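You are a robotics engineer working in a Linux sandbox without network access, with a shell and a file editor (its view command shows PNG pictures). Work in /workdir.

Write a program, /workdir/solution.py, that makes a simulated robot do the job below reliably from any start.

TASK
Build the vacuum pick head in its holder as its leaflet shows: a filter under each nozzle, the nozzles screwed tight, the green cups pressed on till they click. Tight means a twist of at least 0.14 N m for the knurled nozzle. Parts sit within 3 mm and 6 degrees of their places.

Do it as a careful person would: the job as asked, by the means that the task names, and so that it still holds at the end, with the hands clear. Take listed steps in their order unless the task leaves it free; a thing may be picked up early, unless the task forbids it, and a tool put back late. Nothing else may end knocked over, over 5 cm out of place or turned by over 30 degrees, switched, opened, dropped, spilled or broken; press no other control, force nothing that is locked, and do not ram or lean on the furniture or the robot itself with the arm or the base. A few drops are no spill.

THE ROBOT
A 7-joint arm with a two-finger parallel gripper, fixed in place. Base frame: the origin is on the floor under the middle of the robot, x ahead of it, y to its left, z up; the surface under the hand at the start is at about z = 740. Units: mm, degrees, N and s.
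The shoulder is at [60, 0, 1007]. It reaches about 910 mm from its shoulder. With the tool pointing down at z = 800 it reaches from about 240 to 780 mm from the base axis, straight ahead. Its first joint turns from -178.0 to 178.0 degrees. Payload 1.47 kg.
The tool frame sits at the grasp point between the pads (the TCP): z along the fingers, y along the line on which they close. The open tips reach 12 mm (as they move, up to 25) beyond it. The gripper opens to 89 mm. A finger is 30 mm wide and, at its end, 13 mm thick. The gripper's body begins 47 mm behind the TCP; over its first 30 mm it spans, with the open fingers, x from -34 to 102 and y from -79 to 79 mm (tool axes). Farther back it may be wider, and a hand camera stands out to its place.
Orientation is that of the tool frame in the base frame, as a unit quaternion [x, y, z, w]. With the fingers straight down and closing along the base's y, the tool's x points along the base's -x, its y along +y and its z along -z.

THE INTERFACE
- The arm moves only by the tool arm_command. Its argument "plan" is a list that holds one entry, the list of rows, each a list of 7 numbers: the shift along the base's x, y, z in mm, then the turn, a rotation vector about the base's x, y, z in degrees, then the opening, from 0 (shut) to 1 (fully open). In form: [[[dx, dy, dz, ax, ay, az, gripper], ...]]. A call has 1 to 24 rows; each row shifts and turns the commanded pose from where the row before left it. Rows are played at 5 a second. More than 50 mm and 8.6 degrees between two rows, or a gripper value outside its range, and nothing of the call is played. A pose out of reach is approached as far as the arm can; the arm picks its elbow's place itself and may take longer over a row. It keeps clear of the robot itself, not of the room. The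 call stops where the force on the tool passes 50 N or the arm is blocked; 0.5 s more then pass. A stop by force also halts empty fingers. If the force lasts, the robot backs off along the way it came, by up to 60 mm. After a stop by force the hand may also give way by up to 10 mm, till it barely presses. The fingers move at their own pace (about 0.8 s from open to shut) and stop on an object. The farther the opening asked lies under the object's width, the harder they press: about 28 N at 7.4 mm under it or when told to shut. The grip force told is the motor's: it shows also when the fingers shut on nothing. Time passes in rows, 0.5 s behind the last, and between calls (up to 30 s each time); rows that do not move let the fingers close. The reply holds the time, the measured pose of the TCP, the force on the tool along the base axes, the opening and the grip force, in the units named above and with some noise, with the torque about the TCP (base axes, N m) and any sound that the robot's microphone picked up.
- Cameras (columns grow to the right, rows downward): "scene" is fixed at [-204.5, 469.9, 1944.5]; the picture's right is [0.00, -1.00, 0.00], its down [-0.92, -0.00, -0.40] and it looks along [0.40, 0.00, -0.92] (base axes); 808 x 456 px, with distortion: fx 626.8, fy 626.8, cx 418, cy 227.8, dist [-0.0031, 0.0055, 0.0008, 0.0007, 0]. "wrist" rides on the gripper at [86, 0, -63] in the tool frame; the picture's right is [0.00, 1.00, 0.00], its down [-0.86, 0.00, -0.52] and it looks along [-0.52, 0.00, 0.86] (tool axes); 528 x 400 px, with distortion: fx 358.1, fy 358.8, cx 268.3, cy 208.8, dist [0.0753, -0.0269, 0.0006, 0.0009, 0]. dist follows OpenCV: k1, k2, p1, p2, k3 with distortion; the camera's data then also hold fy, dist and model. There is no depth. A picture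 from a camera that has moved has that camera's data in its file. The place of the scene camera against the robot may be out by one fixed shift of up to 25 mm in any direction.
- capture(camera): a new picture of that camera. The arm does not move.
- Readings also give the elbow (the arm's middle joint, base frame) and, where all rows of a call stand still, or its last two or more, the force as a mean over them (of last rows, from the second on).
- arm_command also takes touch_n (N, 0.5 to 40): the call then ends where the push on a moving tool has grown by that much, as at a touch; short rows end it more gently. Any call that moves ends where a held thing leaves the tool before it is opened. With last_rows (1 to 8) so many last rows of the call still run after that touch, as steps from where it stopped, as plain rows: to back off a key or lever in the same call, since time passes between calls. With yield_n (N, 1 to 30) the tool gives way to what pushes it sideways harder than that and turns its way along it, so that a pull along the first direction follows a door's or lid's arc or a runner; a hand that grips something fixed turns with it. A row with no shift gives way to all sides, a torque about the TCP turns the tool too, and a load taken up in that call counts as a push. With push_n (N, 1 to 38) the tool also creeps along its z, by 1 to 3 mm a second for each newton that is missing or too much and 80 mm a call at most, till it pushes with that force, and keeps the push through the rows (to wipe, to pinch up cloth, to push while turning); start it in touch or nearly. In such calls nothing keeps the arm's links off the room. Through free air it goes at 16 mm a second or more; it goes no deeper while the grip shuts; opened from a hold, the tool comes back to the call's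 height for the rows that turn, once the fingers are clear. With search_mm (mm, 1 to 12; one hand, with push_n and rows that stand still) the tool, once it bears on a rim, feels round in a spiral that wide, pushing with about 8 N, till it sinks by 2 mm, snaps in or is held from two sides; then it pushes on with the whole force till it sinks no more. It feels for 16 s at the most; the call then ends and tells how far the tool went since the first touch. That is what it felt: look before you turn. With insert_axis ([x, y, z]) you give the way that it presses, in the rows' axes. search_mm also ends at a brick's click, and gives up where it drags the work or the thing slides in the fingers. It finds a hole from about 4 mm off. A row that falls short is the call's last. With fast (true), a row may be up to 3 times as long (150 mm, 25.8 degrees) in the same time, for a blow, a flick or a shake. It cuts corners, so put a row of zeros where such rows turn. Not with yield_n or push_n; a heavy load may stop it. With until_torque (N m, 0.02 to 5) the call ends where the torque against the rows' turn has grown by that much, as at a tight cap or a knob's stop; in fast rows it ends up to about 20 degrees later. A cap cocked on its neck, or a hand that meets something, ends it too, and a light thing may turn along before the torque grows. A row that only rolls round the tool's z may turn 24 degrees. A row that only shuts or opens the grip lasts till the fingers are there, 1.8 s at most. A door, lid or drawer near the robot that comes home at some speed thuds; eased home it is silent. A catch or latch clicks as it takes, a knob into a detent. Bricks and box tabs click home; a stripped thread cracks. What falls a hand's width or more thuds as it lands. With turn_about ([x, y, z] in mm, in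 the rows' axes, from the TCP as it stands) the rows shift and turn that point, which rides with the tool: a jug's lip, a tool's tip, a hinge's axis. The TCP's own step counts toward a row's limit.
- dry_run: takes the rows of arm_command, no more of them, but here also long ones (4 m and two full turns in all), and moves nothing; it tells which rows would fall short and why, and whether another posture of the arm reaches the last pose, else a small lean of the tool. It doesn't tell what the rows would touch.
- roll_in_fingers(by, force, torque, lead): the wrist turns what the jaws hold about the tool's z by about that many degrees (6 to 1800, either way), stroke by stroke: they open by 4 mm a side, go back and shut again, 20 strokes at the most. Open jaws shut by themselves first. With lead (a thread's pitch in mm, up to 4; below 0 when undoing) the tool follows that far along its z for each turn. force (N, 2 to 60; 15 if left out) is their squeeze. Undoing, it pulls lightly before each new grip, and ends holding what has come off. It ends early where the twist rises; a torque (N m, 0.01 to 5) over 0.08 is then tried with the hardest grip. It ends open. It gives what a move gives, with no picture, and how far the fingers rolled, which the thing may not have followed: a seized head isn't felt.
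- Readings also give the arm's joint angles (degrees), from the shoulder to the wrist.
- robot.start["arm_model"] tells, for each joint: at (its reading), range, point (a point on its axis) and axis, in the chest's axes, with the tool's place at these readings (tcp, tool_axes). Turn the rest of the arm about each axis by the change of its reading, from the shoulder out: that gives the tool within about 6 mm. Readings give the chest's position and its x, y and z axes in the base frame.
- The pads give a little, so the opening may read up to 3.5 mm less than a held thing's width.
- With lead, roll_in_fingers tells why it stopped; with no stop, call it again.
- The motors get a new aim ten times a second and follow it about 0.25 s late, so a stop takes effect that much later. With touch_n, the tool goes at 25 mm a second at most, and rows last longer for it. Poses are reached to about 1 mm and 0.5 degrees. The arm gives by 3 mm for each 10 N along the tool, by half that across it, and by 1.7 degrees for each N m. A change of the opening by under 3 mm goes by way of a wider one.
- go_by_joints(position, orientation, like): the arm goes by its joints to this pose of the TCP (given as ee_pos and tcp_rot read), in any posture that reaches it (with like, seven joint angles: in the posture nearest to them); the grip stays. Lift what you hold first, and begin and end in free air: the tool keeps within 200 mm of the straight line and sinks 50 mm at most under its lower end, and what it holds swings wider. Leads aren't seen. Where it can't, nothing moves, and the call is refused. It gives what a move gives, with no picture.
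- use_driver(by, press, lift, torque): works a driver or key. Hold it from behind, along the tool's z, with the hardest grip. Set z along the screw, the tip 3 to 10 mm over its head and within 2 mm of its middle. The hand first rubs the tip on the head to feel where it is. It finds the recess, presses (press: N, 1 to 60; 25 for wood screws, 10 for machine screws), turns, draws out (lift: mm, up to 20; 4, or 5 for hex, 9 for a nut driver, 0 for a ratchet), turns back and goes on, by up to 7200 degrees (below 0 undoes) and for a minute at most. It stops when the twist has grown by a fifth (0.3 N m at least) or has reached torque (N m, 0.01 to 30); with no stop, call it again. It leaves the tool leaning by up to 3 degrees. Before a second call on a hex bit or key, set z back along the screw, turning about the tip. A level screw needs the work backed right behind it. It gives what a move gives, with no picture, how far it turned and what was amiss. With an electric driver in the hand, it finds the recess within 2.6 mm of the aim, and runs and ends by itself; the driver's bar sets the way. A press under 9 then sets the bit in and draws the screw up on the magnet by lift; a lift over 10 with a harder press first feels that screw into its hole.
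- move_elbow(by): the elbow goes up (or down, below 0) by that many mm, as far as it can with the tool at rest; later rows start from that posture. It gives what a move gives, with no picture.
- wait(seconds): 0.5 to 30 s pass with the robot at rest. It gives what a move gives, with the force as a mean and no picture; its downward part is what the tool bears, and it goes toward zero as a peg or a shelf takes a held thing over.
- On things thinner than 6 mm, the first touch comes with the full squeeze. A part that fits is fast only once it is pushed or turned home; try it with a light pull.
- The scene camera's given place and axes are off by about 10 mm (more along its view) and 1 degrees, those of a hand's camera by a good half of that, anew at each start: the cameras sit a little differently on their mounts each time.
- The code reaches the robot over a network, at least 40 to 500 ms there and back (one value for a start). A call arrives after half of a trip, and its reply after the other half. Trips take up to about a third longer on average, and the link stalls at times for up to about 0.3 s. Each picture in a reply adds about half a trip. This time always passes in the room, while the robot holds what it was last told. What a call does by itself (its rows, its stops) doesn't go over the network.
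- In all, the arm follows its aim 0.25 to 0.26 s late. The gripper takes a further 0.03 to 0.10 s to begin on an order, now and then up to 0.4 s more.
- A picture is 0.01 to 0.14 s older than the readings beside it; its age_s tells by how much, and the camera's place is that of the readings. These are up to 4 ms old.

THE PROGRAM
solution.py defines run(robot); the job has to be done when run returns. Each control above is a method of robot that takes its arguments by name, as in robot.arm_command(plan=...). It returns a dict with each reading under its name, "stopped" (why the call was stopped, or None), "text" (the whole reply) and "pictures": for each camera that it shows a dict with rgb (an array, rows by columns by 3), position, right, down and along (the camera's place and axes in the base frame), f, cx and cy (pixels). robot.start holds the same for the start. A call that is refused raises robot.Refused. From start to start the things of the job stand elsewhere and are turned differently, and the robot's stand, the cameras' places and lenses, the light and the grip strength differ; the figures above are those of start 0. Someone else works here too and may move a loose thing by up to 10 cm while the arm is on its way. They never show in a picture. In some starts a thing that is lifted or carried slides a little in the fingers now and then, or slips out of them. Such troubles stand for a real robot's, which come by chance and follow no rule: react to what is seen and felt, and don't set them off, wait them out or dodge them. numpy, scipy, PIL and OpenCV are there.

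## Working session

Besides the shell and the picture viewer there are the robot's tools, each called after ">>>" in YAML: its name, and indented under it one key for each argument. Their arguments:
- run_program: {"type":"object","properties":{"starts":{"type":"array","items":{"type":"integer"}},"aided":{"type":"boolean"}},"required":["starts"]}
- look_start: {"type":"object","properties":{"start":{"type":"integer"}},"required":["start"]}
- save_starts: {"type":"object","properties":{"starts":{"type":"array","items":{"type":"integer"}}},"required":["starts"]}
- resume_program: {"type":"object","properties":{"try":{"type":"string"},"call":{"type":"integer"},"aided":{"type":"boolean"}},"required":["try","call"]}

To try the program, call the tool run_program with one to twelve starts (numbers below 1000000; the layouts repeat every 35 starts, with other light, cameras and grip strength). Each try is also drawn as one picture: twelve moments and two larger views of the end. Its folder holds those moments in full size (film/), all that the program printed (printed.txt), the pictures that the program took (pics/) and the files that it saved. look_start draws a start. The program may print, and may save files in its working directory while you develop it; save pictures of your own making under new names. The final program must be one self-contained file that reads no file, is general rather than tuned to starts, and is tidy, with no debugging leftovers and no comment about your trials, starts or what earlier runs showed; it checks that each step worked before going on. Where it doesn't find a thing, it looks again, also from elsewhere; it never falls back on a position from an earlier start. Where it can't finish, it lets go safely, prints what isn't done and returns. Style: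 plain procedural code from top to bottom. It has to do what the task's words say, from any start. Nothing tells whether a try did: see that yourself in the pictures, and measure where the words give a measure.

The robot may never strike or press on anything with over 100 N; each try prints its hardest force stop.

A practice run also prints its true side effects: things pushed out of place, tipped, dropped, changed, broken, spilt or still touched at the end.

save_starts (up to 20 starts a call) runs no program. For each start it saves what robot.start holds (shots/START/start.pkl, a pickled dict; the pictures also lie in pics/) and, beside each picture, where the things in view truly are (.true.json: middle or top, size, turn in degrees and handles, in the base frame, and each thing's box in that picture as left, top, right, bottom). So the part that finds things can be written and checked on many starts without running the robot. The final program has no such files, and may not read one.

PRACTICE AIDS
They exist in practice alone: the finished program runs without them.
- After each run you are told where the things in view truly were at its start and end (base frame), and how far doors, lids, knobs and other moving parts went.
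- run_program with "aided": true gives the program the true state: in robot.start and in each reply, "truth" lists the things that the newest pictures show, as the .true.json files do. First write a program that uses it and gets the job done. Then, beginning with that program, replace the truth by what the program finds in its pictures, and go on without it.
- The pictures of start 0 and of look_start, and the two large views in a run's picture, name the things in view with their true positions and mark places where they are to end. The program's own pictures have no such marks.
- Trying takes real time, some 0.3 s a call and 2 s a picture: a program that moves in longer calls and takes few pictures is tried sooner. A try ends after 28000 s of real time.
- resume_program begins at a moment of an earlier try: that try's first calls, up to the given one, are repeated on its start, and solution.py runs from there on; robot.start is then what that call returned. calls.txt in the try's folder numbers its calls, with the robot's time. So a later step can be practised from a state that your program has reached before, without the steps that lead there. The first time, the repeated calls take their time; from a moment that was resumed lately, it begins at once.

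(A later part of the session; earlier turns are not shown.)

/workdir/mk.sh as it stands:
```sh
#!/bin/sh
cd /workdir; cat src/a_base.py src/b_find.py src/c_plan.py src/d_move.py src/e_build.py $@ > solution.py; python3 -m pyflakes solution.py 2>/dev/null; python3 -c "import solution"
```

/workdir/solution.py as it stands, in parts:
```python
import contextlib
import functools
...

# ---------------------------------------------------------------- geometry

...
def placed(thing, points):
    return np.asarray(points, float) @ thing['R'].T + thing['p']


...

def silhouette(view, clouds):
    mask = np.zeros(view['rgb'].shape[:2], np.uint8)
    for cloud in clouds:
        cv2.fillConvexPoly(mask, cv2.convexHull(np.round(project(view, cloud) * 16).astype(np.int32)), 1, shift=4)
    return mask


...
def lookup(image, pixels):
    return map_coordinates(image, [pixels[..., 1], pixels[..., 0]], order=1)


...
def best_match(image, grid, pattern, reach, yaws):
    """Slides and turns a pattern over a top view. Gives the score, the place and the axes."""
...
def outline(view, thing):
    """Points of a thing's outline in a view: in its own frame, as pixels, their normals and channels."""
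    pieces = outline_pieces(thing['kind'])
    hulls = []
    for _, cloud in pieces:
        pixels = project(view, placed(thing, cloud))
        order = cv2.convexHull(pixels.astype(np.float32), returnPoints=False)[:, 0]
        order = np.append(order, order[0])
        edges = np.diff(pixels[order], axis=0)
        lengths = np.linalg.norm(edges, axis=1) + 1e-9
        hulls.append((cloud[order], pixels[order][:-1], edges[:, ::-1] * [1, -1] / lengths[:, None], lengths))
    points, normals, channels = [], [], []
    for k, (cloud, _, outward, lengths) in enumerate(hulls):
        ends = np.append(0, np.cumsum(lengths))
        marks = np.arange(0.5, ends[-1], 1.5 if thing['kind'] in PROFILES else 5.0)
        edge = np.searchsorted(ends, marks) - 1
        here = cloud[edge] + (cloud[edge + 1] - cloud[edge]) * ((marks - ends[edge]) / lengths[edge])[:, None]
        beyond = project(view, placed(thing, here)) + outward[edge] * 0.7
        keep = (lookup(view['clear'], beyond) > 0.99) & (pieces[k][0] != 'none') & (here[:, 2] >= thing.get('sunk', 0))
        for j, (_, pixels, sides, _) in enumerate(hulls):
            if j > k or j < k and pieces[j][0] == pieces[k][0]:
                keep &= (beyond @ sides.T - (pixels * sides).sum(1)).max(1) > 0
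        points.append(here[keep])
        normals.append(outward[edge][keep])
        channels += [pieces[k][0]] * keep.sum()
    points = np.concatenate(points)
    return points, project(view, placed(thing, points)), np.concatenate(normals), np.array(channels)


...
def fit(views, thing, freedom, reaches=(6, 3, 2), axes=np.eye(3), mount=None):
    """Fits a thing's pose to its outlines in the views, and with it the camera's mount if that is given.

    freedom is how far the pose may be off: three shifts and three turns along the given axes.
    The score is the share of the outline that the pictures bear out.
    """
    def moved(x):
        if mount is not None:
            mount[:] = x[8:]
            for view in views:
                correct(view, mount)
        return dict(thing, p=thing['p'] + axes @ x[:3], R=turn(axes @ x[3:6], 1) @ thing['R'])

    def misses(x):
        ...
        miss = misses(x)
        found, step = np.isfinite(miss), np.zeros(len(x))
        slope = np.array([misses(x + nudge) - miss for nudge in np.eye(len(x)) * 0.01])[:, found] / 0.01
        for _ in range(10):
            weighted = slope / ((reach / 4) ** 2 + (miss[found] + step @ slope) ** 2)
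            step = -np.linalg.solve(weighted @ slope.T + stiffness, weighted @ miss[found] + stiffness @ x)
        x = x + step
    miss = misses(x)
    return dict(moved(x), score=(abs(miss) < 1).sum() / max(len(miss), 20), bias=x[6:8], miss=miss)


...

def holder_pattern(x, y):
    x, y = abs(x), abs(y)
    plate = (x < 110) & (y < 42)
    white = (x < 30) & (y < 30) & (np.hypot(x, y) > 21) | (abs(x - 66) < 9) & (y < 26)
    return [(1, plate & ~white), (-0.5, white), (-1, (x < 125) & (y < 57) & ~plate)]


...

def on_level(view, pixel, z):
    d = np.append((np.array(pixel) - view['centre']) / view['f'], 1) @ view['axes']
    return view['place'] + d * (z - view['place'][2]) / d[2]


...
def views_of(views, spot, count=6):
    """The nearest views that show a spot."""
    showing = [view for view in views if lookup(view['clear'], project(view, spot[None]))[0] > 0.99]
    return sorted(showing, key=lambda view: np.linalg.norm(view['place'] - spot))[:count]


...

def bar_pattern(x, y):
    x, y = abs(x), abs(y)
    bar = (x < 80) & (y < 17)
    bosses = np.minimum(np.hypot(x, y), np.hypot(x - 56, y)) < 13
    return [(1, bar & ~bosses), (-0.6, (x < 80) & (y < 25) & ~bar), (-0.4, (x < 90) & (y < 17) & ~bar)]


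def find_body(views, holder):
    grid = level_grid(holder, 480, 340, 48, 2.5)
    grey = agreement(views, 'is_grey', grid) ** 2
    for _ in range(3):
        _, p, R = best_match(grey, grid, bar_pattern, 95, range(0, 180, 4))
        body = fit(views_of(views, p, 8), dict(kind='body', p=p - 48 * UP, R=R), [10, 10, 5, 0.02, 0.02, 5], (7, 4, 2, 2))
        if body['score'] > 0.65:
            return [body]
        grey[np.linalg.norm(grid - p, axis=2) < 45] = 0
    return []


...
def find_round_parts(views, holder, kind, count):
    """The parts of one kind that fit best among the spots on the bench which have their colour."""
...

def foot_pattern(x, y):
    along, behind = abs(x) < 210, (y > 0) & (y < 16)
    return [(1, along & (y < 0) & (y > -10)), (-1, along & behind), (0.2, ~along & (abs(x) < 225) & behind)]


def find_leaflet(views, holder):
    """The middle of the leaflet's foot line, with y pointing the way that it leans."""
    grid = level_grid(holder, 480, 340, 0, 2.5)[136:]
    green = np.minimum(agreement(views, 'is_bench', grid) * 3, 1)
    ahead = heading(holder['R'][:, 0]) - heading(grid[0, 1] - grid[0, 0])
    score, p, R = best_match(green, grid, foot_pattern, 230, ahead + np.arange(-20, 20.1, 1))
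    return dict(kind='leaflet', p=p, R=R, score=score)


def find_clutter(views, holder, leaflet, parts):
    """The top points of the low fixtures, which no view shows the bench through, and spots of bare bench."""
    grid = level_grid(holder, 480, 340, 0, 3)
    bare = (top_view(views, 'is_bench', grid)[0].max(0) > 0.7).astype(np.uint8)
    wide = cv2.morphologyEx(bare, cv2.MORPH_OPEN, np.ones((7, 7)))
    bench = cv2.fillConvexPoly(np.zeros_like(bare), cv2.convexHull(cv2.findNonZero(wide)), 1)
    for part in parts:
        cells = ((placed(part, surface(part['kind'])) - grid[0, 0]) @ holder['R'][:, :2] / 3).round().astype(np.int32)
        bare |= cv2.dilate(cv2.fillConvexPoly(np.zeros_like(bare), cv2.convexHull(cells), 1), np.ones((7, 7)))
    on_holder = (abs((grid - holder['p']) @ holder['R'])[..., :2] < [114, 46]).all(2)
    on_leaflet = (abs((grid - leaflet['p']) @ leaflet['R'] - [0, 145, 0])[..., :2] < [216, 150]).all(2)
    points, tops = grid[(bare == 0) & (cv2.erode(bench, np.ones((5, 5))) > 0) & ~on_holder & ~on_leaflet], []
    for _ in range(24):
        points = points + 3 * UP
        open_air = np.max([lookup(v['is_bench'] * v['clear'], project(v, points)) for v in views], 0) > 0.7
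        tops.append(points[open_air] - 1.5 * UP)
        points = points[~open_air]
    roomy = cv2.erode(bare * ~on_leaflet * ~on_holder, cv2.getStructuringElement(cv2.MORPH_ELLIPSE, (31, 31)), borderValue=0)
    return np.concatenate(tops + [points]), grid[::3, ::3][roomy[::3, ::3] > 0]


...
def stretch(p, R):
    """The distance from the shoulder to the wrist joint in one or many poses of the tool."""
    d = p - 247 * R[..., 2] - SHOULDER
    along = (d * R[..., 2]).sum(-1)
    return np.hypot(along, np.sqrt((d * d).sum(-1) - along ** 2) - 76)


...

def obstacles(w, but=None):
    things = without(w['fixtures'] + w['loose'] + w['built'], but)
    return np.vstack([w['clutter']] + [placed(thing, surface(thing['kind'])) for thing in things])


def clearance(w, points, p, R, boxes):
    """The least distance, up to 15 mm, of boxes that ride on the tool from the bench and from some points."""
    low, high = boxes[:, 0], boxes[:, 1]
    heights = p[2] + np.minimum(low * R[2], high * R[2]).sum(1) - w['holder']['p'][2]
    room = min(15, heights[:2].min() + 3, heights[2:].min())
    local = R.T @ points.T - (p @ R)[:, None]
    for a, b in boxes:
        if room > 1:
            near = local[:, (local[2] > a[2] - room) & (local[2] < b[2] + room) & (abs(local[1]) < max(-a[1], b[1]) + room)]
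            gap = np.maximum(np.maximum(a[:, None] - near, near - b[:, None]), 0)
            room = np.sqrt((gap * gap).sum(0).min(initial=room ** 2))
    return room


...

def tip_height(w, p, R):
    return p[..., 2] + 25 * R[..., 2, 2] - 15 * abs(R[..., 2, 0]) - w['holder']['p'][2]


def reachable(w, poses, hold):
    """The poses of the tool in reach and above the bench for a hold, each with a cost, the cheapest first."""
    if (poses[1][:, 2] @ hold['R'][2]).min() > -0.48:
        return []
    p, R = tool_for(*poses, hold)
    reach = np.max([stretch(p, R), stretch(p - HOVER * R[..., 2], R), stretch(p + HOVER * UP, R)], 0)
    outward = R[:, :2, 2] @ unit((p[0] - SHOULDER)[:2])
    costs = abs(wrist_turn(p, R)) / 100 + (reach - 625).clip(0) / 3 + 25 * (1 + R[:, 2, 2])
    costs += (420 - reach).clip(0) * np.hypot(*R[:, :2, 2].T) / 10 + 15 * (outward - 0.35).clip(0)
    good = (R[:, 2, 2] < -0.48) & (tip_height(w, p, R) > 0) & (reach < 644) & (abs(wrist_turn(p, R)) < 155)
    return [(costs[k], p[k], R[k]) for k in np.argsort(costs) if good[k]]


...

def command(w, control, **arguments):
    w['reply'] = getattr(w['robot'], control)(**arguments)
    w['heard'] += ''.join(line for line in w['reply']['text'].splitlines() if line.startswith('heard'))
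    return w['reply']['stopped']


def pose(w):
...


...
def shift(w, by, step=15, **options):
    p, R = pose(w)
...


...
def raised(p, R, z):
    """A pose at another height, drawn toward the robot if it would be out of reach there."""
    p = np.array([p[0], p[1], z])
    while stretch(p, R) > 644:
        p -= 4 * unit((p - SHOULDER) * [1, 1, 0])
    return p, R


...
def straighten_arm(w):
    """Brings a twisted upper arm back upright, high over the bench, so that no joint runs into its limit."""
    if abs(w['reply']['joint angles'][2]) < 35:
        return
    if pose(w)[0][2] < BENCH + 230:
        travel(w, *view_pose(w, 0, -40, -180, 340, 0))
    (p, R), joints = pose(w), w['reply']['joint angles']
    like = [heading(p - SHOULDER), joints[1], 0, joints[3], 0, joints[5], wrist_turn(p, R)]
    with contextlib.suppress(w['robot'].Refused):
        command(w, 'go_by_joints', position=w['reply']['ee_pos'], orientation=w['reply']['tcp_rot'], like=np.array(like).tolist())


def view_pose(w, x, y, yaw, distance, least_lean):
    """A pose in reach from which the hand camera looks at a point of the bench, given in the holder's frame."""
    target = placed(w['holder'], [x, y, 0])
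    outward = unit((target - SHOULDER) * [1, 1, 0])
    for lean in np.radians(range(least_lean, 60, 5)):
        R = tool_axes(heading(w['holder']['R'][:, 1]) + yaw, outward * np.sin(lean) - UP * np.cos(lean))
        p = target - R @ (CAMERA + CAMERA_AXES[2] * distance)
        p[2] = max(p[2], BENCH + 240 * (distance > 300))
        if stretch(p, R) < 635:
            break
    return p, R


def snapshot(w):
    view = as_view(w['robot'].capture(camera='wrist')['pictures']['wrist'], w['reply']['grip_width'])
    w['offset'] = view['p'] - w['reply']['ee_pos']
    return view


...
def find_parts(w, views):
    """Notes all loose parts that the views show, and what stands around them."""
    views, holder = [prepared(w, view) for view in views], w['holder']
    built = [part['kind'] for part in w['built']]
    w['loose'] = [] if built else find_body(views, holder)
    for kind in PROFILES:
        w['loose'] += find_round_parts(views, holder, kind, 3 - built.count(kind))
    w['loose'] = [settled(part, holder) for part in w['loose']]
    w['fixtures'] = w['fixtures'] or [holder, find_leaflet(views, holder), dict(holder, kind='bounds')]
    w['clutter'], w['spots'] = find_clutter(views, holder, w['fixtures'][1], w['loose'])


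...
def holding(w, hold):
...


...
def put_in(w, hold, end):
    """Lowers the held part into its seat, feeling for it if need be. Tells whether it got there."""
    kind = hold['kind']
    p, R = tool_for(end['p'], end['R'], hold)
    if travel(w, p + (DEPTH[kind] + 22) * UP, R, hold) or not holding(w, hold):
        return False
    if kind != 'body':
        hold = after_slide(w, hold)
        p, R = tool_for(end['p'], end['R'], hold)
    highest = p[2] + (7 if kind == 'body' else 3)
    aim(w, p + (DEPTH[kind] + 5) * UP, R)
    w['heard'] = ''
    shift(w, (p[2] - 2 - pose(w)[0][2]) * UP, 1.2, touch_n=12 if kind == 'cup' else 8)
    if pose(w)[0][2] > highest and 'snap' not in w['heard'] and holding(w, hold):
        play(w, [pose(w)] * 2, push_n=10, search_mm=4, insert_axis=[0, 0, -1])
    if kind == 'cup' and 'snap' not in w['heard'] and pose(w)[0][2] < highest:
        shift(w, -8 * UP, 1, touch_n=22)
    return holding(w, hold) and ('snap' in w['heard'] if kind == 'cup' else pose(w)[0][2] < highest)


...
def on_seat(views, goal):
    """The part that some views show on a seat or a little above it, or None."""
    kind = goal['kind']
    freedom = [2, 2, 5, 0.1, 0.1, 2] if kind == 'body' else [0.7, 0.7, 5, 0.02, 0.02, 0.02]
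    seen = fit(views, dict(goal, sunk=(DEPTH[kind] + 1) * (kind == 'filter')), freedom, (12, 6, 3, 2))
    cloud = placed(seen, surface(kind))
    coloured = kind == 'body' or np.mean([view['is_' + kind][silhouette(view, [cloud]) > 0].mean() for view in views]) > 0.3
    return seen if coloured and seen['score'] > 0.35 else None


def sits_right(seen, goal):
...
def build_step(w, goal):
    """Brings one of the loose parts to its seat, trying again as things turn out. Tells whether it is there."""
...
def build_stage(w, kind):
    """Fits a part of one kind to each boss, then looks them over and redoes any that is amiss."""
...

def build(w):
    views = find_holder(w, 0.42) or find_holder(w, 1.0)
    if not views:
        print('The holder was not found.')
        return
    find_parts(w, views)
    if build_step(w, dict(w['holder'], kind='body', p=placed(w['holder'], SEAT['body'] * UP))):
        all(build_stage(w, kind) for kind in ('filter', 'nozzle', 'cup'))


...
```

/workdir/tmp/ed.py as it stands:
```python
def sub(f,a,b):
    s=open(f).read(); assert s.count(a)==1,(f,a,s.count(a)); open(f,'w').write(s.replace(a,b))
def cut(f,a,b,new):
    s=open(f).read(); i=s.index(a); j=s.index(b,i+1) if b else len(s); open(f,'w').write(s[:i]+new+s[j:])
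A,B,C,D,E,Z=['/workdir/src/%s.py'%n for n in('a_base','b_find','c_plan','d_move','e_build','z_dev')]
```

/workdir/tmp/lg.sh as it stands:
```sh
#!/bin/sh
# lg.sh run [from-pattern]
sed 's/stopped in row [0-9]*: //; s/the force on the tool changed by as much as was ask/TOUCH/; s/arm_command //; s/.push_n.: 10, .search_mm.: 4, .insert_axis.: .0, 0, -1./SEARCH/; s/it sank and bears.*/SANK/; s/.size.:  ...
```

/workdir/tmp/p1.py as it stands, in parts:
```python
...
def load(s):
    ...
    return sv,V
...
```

View /workdir/tmp/a.png

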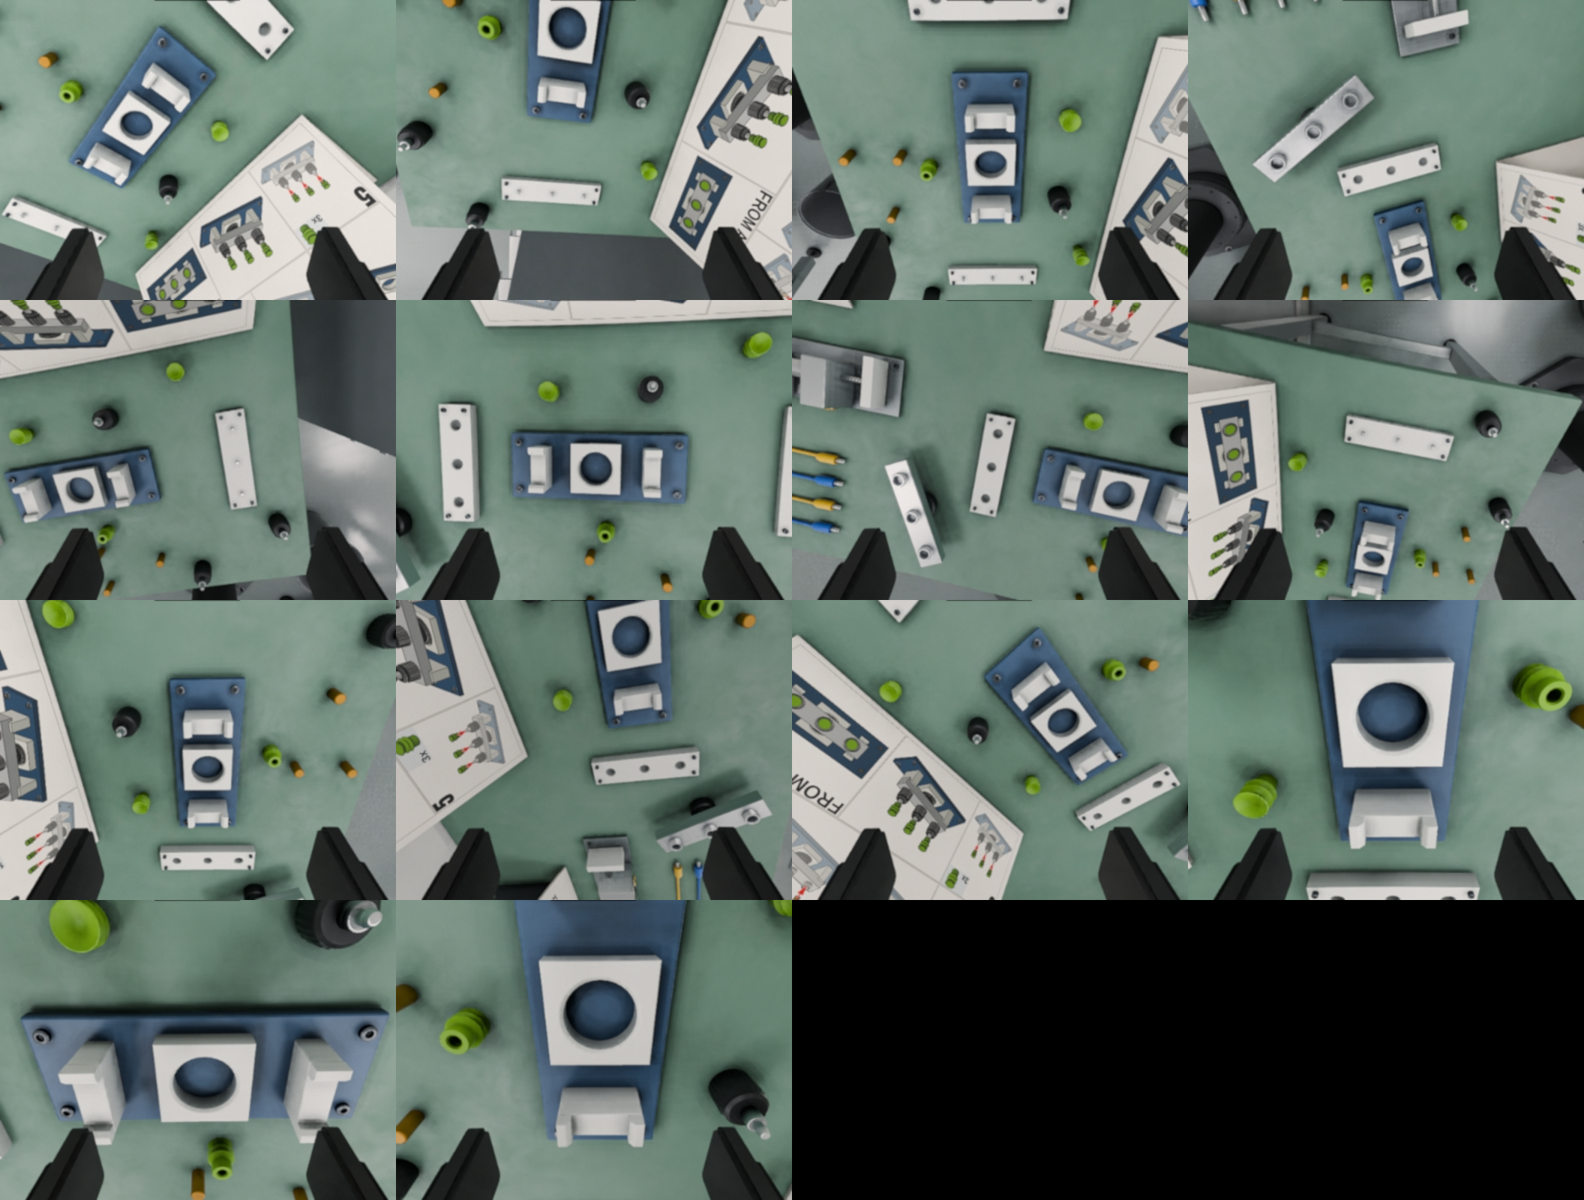

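```bash
cd /workdir && ls pics runs/002_start1/pics | head -30; python3 -c "
from PIL import Image
import glob, json
best=[]
for f in glob.glob('shots/*/pics/*scene*.true.json'):
    t=json.load(open(f))
    th=t if isinstance(t,list) else t.get('things',t)
    for x in th:
        if 'leaflet' in str(x.get('name','')): best.append((f,x))
for f,x in best[:40]: print(f,{k:v for k,v in x.items() if 'box' in k})
"
```

```text
pics:

runs/002_start1/pics:
000_scene.json
000_scene.png
000_wrist.json
000_wrist.png
shots/26/pics/000_scene.true.json {'box': [502, 41, 787, 334]}
shots/2/pics/000_scene.true.json {'box': [278, -9, 576, 187]}
shots/25/pics/000_scene.true.json {'box': [51, 20, 357, 316]}
shots/13/pics/000_scene.true.json {'box': [497, -8, 791, 287]}
shots/14/pics/000_scene.true.json {'box': [563, 44, 840, 385]}
shots/10/pics/000_scene.true.json {'box': [457, -9, 717, 223]}
shots/34/pics/000_scene.true.json {'box': [421, -9, 715, 188]}
```

```bash
cd /workdir && python3 -c "
from PIL import Image
a=Image.open('shots/25/pics/000_scene.png').crop((51,20,357,316)).rotate(-40,Image.BICUBIC,expand=True)
b=Image.open('shots/26/pics/000_scene.png').crop((502,41,787,334)).rotate(40,Image.BICUBIC,expand=True)
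W=Image.new('RGB',(1700,850)); W.paste(a.resize((850,850),Image.LANCZOS),(0,0)); W.paste(b.resize((850,850),Image.LANCZOS),(850,0)); W.save('tmp/a.png')"
```

```text
(no output)
```

View /workdir/tmp/a.png

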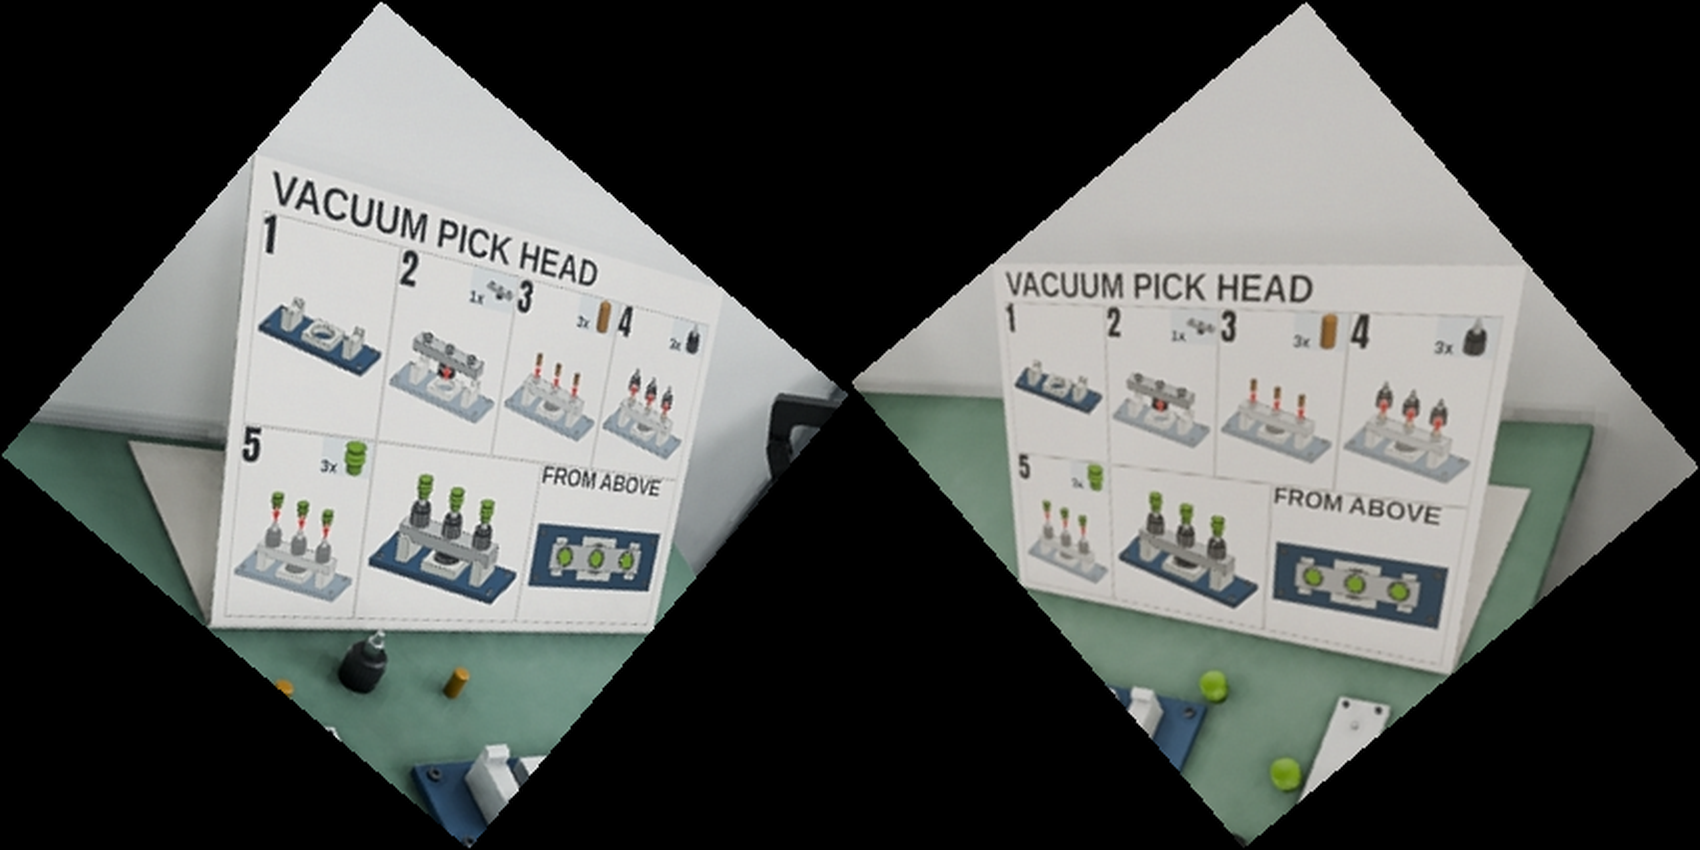

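```bash
cd /workdir && for r in runs/01[0-79]_* runs/02*; do [ -f $r/dev.txt ] && tmp/lg.sh $(basename $r) . | awk -v r=$(basename $r) '/plan /{k=$4} /left the|thud|slid out|slipp/{print r, k, substr($0,1,170)}'; done; python3 - <<'E'
import pickle,glob,numpy as np
from scipy.spatial.transform import Rotation as Ro
o=[]
for f in glob.glob('shots/*/start.pkl'):
    s=pickle.load(open(f,'rb')); R=Ro.from_quat(s['tcp_rot']).as_matrix(); p=s['pictures']['wrist']
    o.append(np.r_[s['chest position'],(np.array(p['position'])-s['ee_pos'])@R,np.array(p['along'])@R,s['grip_width']])
o=np.array(o); np.set_printoptions(suppress=True,precision=3); print(len(o),o.min(0),o.max(0),sep='\n')
E
```

```text
016_start26 filter [97 p29] {} t 207.7 [234.6 572.3 870.7] F [1.4, 0.2, 0.7] w 0.0 the held thing left the tool; the commanded pose is []
016_start26 filter [97 p29] travel the held thing left the tool; the commande [247.6 466.5 869.5] [235.3 571.7 870.7] [61.3 30.5 14.4 92.6 -8.5 57.8 5.1]
016_start27 filter [92 p29] {} t 185.3 [276.6 488.1 868.4] F [-0.7, 0.1, -0.9] w 0.0 the held thing left the tool; the commanded pose is ['heard: thud']
016_start27 filter [92 p29] travel the held thing left the tool; the command [282.1 503.8 868.6] [276.3 488.7 868.9] [ 44.2 19.9 23.9 110.2 -10.3 51.9 8.8]
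017_start15 cup [380 p106] {} t 988.0 [518.8 487.1 827. ] F [0.3, -0.9, 0.4] w 0.1 the held thing left the tool; the commanded pose is [] 
017_start27 cup [246 p59] {} t 698.2 [424. 357.5 896. ] F [0.7, 0.1, 0.3] w 0.0 the held thing left the tool; the commanded pose is [] 
017_start27 cup [246 p59] travel the held thing left the tool; the commande [384.8 417. 895. ] [423.5 358.3 896.1] [ 51.6 6.6 -0.7 125.5 -32.7 41.3 94.4]
019_start38 filter [119 p28] {} t 239.7 [411.4 545.5 873.4] F [1.0, 0.1, 1.5] w 0.0 the held thing left the tool; the commanded pose is [] 
019_start38 filter [119 p28] travel the held thing left the tool; the command [429.4 490.7 872.3] [411.1 546.5 874. ] [49.8 32.6 9.1 91.1 -6.6 46.3 1.6]
020_start49 nozzle [120 p35] {} t 259.8 [165.1 653.9 828.2] F [0.2, 0.6, -0.2] w 0.0 the held thing left the tool; the commanded pose is [] 
35
[  -0.2     -0.2   1006.8     85.3     -0.8    -63.3     -0.519   -0.002
    0.855   88.6  ]
[   0.2      0.2   1007.2     87.1      0.8    -62.7     -0.515    0.003
    0.857   89.1  ]
```

```bash
cd /workdir && python3 - <<'E'
import glob,re,numpy as np,collections
S=collections.defaultdict(list)
for f in sorted(glob.glob('runs/019*/dev.txt')+glob.glob('runs/02*/dev.txt')):
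    for l in open(f):
        m=re.search(r'sits (\w+) (\d) (\w+) \[(.*)\] ([\d.]+)',l)
        if m: S[m[1],m[2],f[5:8]>='021'].append((m[3]=='True',*map(float,m[4].split()),float(m[5]),f[5:16]))
np.set_printoptions(suppress=True,precision=2,linewidth=200)
for k in sorted(S):
    a=np.array([x[:5] for x in S[k] if x[0]])
    bad=[(x[5],x[1:5]) for x in S[k] if not x[0]]
    print(k,len(a),'xy max',np.hypot(a[:,1],a[:,2]).max().round(1),'z',a[:,3].min(),a[:,3].mean().round(1),a[:,3].max(),'score',np.percentile(a[:,4],[0,5,50]),bad)
E
```

```text
('body', '3', False) 92 xy max 1.4 z -1.5 -0.1 0.8 score [0.53 0.55 0.74] []
('body', '3', True) 48 xy max 1.0 z -0.8 -0.1 0.5 score [0.56 0.57 0.73] []
('cup', '1', False) 66 xy max 1.6 z -3.6 0.5 1.9 score [0.68 0.81 0.92] []
('cup', '1', True) 36 xy max 1.3 z -2.1 -0.3 1.2 score [0.67 0.88 0.93] []
('cup', '3', False) 66 xy max 1.4 z 1.1 1.7 2.7 score [0.65 0.75 0.87] [('020_start56', (0.1, 0.1, 6.8, 0.01))]
('cup', '3', True) 36 xy max 1.1 z 1.1 1.6 2.2 score [0.82 0.83 0.88] []
('filter', '1', False) 72 xy max 1.6 z -2.2 -0.4 2.5 score [0.49 0.49 0.54] []
('filter', '1', True) 36 xy max 1.0 z -1.8 -0.3 1.0 score [0.81 0.82 0.88] []
('filter', '3', False) 71 xy max 1.6 z -0.4 0.2 3.4 score [0.47 0.51 0.56] [('019_start38', (-0.2, 0.1, -13.6, 0.4)), ('019_start38', (0.2, -0.1, 8.5, 0.31)), ('019_start42', (0.2, -0.3, -7.0, 0.25)), ('019_start42', (0.2, -0.5, -11.5, 0.35)), ('019_start42', (0.1, -0.4, -12.7, 0.42)), ('019_start42', (-0.1, -0.3, -12.6, 0.43)), ('019_start42', (0.2, -0.5, -13.1, 0.41)), ('020_start54', (-0.1, -0.1, 5.1, 0.44)), ('020_start54', (-0.2, -0.3, 4.5, 0.46)), ('020_start54', (-0.0, 0.2, 4.6, 0.46))]
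('filter', '3', True) 36 xy max 1.3 z -0.2 0.3 1.0 score [0.84 0.86 0.9 ] []
('nozzle', '1', False) 66 xy max 1.3 z -3.1 -1.2 0.8 score [0.6  0.69 0.83] []
('nozzle', '1', True) 36 xy max 1.6 z -2.7 -1.5 -0.4 score [0.73 0.73 0.83] []
('nozzle', '3', False) 66 xy max 1.2 z -1.8 -1.0 -0.3 score [0.74 0.76 0.82] [('019_start35', (0.5, -0.3, 3.5, 0.16)), ('019_start35', (-0.4, 0.5, 3.8, 0.13)), ('019_start36', (0.6, -0.6, 2.3, 0.09)), ('020_start48', (0.2, -0.3, -0.3, 0.15)), ('020_start49', (-0.1, 0.3, 1.8, 0.17)), ('020_start52', (-0.1, -0.5, 0.3, 0.17)), ('020_start53', (-0.6, 0.4, 1.4, 0.08))]
('nozzle', '3', True) 36 xy max 1.3 z -1.7 -1.0 -0.5 score [0.77 0.79 0.83] [('021_start64', (-1.2, 4.6, 9.5, 0.19)), ('021_start65', (-3.6, 3.0, 4.2, 0.18)), ('021_start71', (-0.1, 2.0, 4.8, 0.15))]
```

```bash
cd /workdir && cp -r src tmp/src_021 && python3 - <<'E'
import sys; sys.path.insert(0,'tmp')
from ed import *
cut(A,'import contextlib','# ---------------------------------------------------------------- geometry','''"""Builds the vacuum pick head in its holder: the body, then the filters, the nozzles and the cups.

The hand camera surveys the bench, and the outlines of the known shapes are fitted to its pictures. Each part is
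then picked up, lowered into its seat by feel, tightened or clicked home, and looked at.

A thing is a dict of its kind, its place p (the middle of its bottom) and its axes R; a hold is the same in the
tool frame. The dict w holds the robot, its last reply and all that is known of the bench.
Units are mm, degrees, N and N m.
"""
import contextlib
import functools
import itertools

import cv2
import numpy as np
from scipy.ndimage import map_coordinates
from scipy.spatial import cKDTree
from scipy.spatial.transform import Rotation

# The robot.
UP = np.array([0.0, 0.0, 1.0])
SHOULDER = np.array([60.0, 0.0, 1007.0])
REACH = 644.0  # from the shoulder to the wrist joint
OPEN = 88.7
GAP = 10.0  # how much wider than a part the fingers open
HOVER = 55.0  # how far from a part the hand stops to look
CAMERA = np.array([86.0, 0.0, -63.0])
CAMERA_AXES = np.array([[0.0, 1.0, 0.0], [-0.8558, 0.0, -0.5173], [-0.5173, 0.0, 0.8558]])

# The bench, and the edge of the work area on it in the holder's frame.
BENCH = 740.0
BENCH_COLOUR = np.array([113.0, 139.0, 124.0])
BOUNDS = ((450, -220), (450, 330), (-390, 330), (-390, 160))

# The parts. The round ones are convex pieces, each a list of (radius, height above the bottom).
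PROFILES = {
    'filter': [[(5.2, 0), (6, 0.8), (6, 23.2), (5.2, 24)]],
    'nozzle': [[(14, 0), (14.6, 1.5), (14.6, 23), (12.9, 29)], [(5.5, 29), (5.5, 40)], [(3.2, 40), (3.2, 49)]],
    'cup': [[(7.7, 0), (7.7, 9)], [(7.7, 9), (11, 12), (8, 15)], [(8, 15), (11, 18), (8, 21)],
            [(8, 21), (10.7, 25.5), (10.7, 26)]],
}
COUNT = {'body': 1, 'filter': 3, 'nozzle': 3, 'cup': 3}
HEIGHT = {'body': 58.0, 'filter': 24.0, 'nozzle': 49.0, 'cup': 26.0}
RADIUS = {'body': 17.0, 'filter': 6.0, 'nozzle': 15.0, 'cup': 10.6}
SEAT = {'body': 10.0, 'filter': 48.0, 'nozzle': 52.5, 'cup': 88.2}  # height on the holder or on the body
DEPTH = {'body': 18.0, 'filter': 10.0, 'nozzle': 20.0, 'cup': 10.0}  # how far a part sinks on the way to its seat
BOSSES = (0.0, -56.0, 56.0)
PITCH = 1.5
SCREW_TRAVEL = 3.7
TORQUE = 0.25

# Camera stations: the point looked at (x and y in the holder's frame), the yaw, the distance and the least lean.
SURVEY = ((0, 110, -50, 400, 0), (170, 60, -80, 400, 0), (0, 0, -90, 340, 0), (-190, 0, -100, 400, 0),
          (-180, 0, -170, 400, 15), (0, 0, -180, 340, 25), (180, 0, -190, 400, 15), (190, 0, -260, 400, 0),
          (0, 0, -270, 340, 0), (-170, 60, -280, 400, 0), (0, 110, -310, 400, 0))
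CLOSE_UP = ((45, 0, -90, 185, 0), (0, 0, -180, 185, 0), (-45, 0, -270, 185, 0))
INSPECTION = ((25, 0, -90, 270, 0), (0, -25, -180, 270, 0), (-25, 0, -270, 270, 0))
SEARCHES = ((0.4, 0), (1.5, -50))  # how the survey is spread and shifted to look for a missing part


''')
sub(A,", bias=x[6:8], miss=miss)",")")
sub(A,"""    freedom is how far the pose may be off: three shifts and three turns along the given axes.
    The score is the share of the outline that the pictures bear out.
""","""    freedom is how far the pose may be off: three shifts and three turns along the given axes. The unknowns are
    these six, how far the edges bleed in the picture (two) and the mount's six. The score is the share of the
    outline that the pictures bear out.
""")
sub(A,"""        keep = (lookup(view['clear'], beyond) > 0.99) & (pieces[k][0] != 'none') & (here[:, 2] >= thing.get('sunk', 0))
""","""        keep = (lookup(view['clear'], beyond) > 0.99) & (pieces[k][0] != 'none')
        keep &= here[:, 2] >= thing.get('sunk', 0)
""")
sub(A,"""def silhouette(view, clouds):
""","""def silhouette(view, clouds):
    \"\"\"The mask of the pixels that some convex pieces cover.\"\"\"
""")
sub(A,"""def holder_pattern(x, y):
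""","""def holder_pattern(x, y):
    \"\"\"The holder from above as weighted areas: its blue plate counts for it, blue elsewhere against it.\"\"\"
""")
sub(A,"""def on_level(view, pixel, z):
""","""def on_level(view, pixel, z):
    \"\"\"The point at a given height that a pixel shows.\"\"\"
""")
sub(B,"""def bar_pattern(x, y):
""","""def bar_pattern(x, y):
    \"\"\"The body's grey bar from above as weighted areas.\"\"\"
""")
sub(B,"""def foot_pattern(x, y):
""","""def foot_pattern(x, y):
    \"\"\"The line at which the leaflet hides the bench, as weighted areas.\"\"\"
""")
sub(B,"""def find_body(views, holder):
""","""def find_body(views, holder):
    \"\"\"A list of the upright body, which is empty if no grey bar fits its outline.\"\"\"
""")
sub(B,"""        body = fit(views_of(views, p, 8), dict(kind='body', p=p - 48 * UP, R=R), [10, 10, 5, 0.02, 0.02, 5], (7, 4, 2, 2))
        if body['score'] > 0.65:
""","""        near = views_of(views, p, 8)
        body = near and fit(near, dict(kind='body', p=p - 48 * UP, R=R), [10, 10, 5, 0.02, 0.02, 5], (7, 4, 2, 2))
        if body and body['score'] > 0.65:
""")
sub(B,"""    return dict(kind='leaflet', p=p, R=R, score=score)""","""    return dict(kind='leaflet', p=p, R=R)""")
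sub(B,"""    score, p, R = best_match(green,""","""    _, p, R = best_match(green,""")
sub(B,"""    roomy = cv2.erode(bare * ~on_leaflet * ~on_holder, cv2.getStructuringElement(cv2.MORPH_ELLIPSE, (31, 31)), borderValue=0)
""","""    disc = cv2.getStructuringElement(cv2.MORPH_ELLIPSE, (31, 31))
    roomy = cv2.erode(bare * ~on_leaflet * ~on_holder, disc, borderValue=0)
""")
sub(C,"""    for a, b in boxes:
        if room > 1:
            near = local[:, (local[2] > a[2] - room) & (local[2] < b[2] + room) & (abs(local[1]) < max(-a[1], b[1]) + room)]
""","""    for a, b in boxes:
        if room > 1:
            level = (local[2] > a[2] - room) & (local[2] < b[2] + room)
            near = local[:, level & (abs(local[1]) < max(-a[1], b[1]) + room)]
""")
sub(C,"(reach < 644)","(reach < REACH)")
sub(C,"""def obstacles(w, but=None):
""","""def obstacles(w, but=None):
    \"\"\"Points on all that stands on the bench, but for one thing.\"\"\"
""")
sub(C,"""def tip_height(w, p, R):
""","""def tip_height(w, p, R):
    \"\"\"How high the finger tips are above the bench in one or many poses of the tool.\"\"\"
""")
sub(D,"while stretch(p, R) > 644:","while stretch(p, R) > REACH:")
sub(D,"if stretch(p, R) < 635:","if stretch(p, R) < REACH - 9:")
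sub(D,"""def command(w, control, **arguments):
""","""def command(w, control, **arguments):
    \"\"\"Calls a control of the robot and keeps its reply. Gives the reason if it was stopped.\"\"\"
""")
sub(D,"""        command(w, 'go_by_joints', position=w['reply']['ee_pos'], orientation=w['reply']['tcp_rot'], like=np.array(like).tolist())
""","""        command(w, 'go_by_joints', position=w['reply']['ee_pos'], orientation=w['reply']['tcp_rot'],
                like=[float(angle) for angle in like])
""")
sub(D,"""def snapshot(w):
""","""def snapshot(w):
    \"\"\"A new view from the hand camera. Its place also serves to refine the tool's readings.\"\"\"
""")
sub(D,"find_round_parts(views, holder, kind, 3 - built.count(kind))","find_round_parts(views, holder, kind, COUNT[kind] - built.count(kind))")
sub(E,"""    highest = p[2] + (7 if kind == 'body' else 3)
""","")
sub(E,"""    if pose(w)[0][2] > highest and 'snap' not in w['heard'] and holding(w, hold):
""","""    if pose(w)[0][2] > p[2] + 3 and 'snap' not in w['heard'] and holding(w, hold):
""")
sub(E,"""    if kind == 'cup' and 'snap' not in w['heard'] and pose(w)[0][2] < highest:
        shift(w, -8 * UP, 1, touch_n=22)
    return holding(w, hold) and ('snap' in w['heard'] if kind == 'cup' else pose(w)[0][2] < highest)
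""","""    entered = pose(w)[0][2] < p[2] + (13 if kind == 'body' else 3)
    if kind == 'cup' and entered and 'snap' not in w['heard']:
        shift(w, -8 * UP, 1, touch_n=22)
    return holding(w, hold) and ('snap' in w['heard'] if kind == 'cup' else entered)
""")
sub(E,"""    coloured = kind == 'body' or np.mean([view['is_' + kind][silhouette(view, [cloud]) > 0].mean() for view in views]) > 0.3
    return seen if coloured and seen['score'] > 0.35 else None
""","""    coloured = kind == 'body' or np.mean([view['is_' + kind][silhouette(view, [cloud]) > 0].mean()
                                          for view in views]) > 0.3
    return seen if coloured and seen['score'] > 0.35 else None
""")
sub(E,"""def build(w):
    views""","""def build(w):
    \"\"\"Takes the leaflet's steps in their order, and stops at the first that can't be done.\"\"\"
    views""")
sub(E,"""    if build_step(w, dict(w['holder'], kind='body', p=placed(w['holder'], SEAT['body'] * UP))):
        all(build_stage(w, kind) for kind in ('filter', 'nozzle', 'cup'))
""","""    if not build_step(w, dict(w['holder'], kind='body', p=placed(w['holder'], SEAT['body'] * UP))):
        return
    for kind in ('filter', 'nozzle', 'cup'):
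        if not build_stage(w, kind):
            return
""")
E
./mk.sh; awk 'length>120{print FILENAME": "FNR": "length}' src/[a-e]_*.py; wc solution.py; cat src/z_slip.py
```

```text
 1134  7193 51570 solution.py


_DROP = {'filter': 2, 'nozzle': 1, 'cup': 1}
_N = {}
_put_in = put_in
def put_in(w, hold, end):
    k = hold['kind']; _N[k] = _N.get(k, 0) + 1
    if _N[k] == _DROP.get(k):
        p, R = pose(w)
        shift(w, 25 * UP)
        w['opening'] = hold['width'] + 12
        shift(w, 30 * unit((end['p'] - p) * [1, 1, 0]), 10)
        _note('DROPPED', k, pose(w)[0])
        set_fingers(w, 0)
        return False
    return _put_in(w, hold, end)
```

```bash
cd /workdir && ./mk.sh src/z_dev.py
```

```text
(no output)
```

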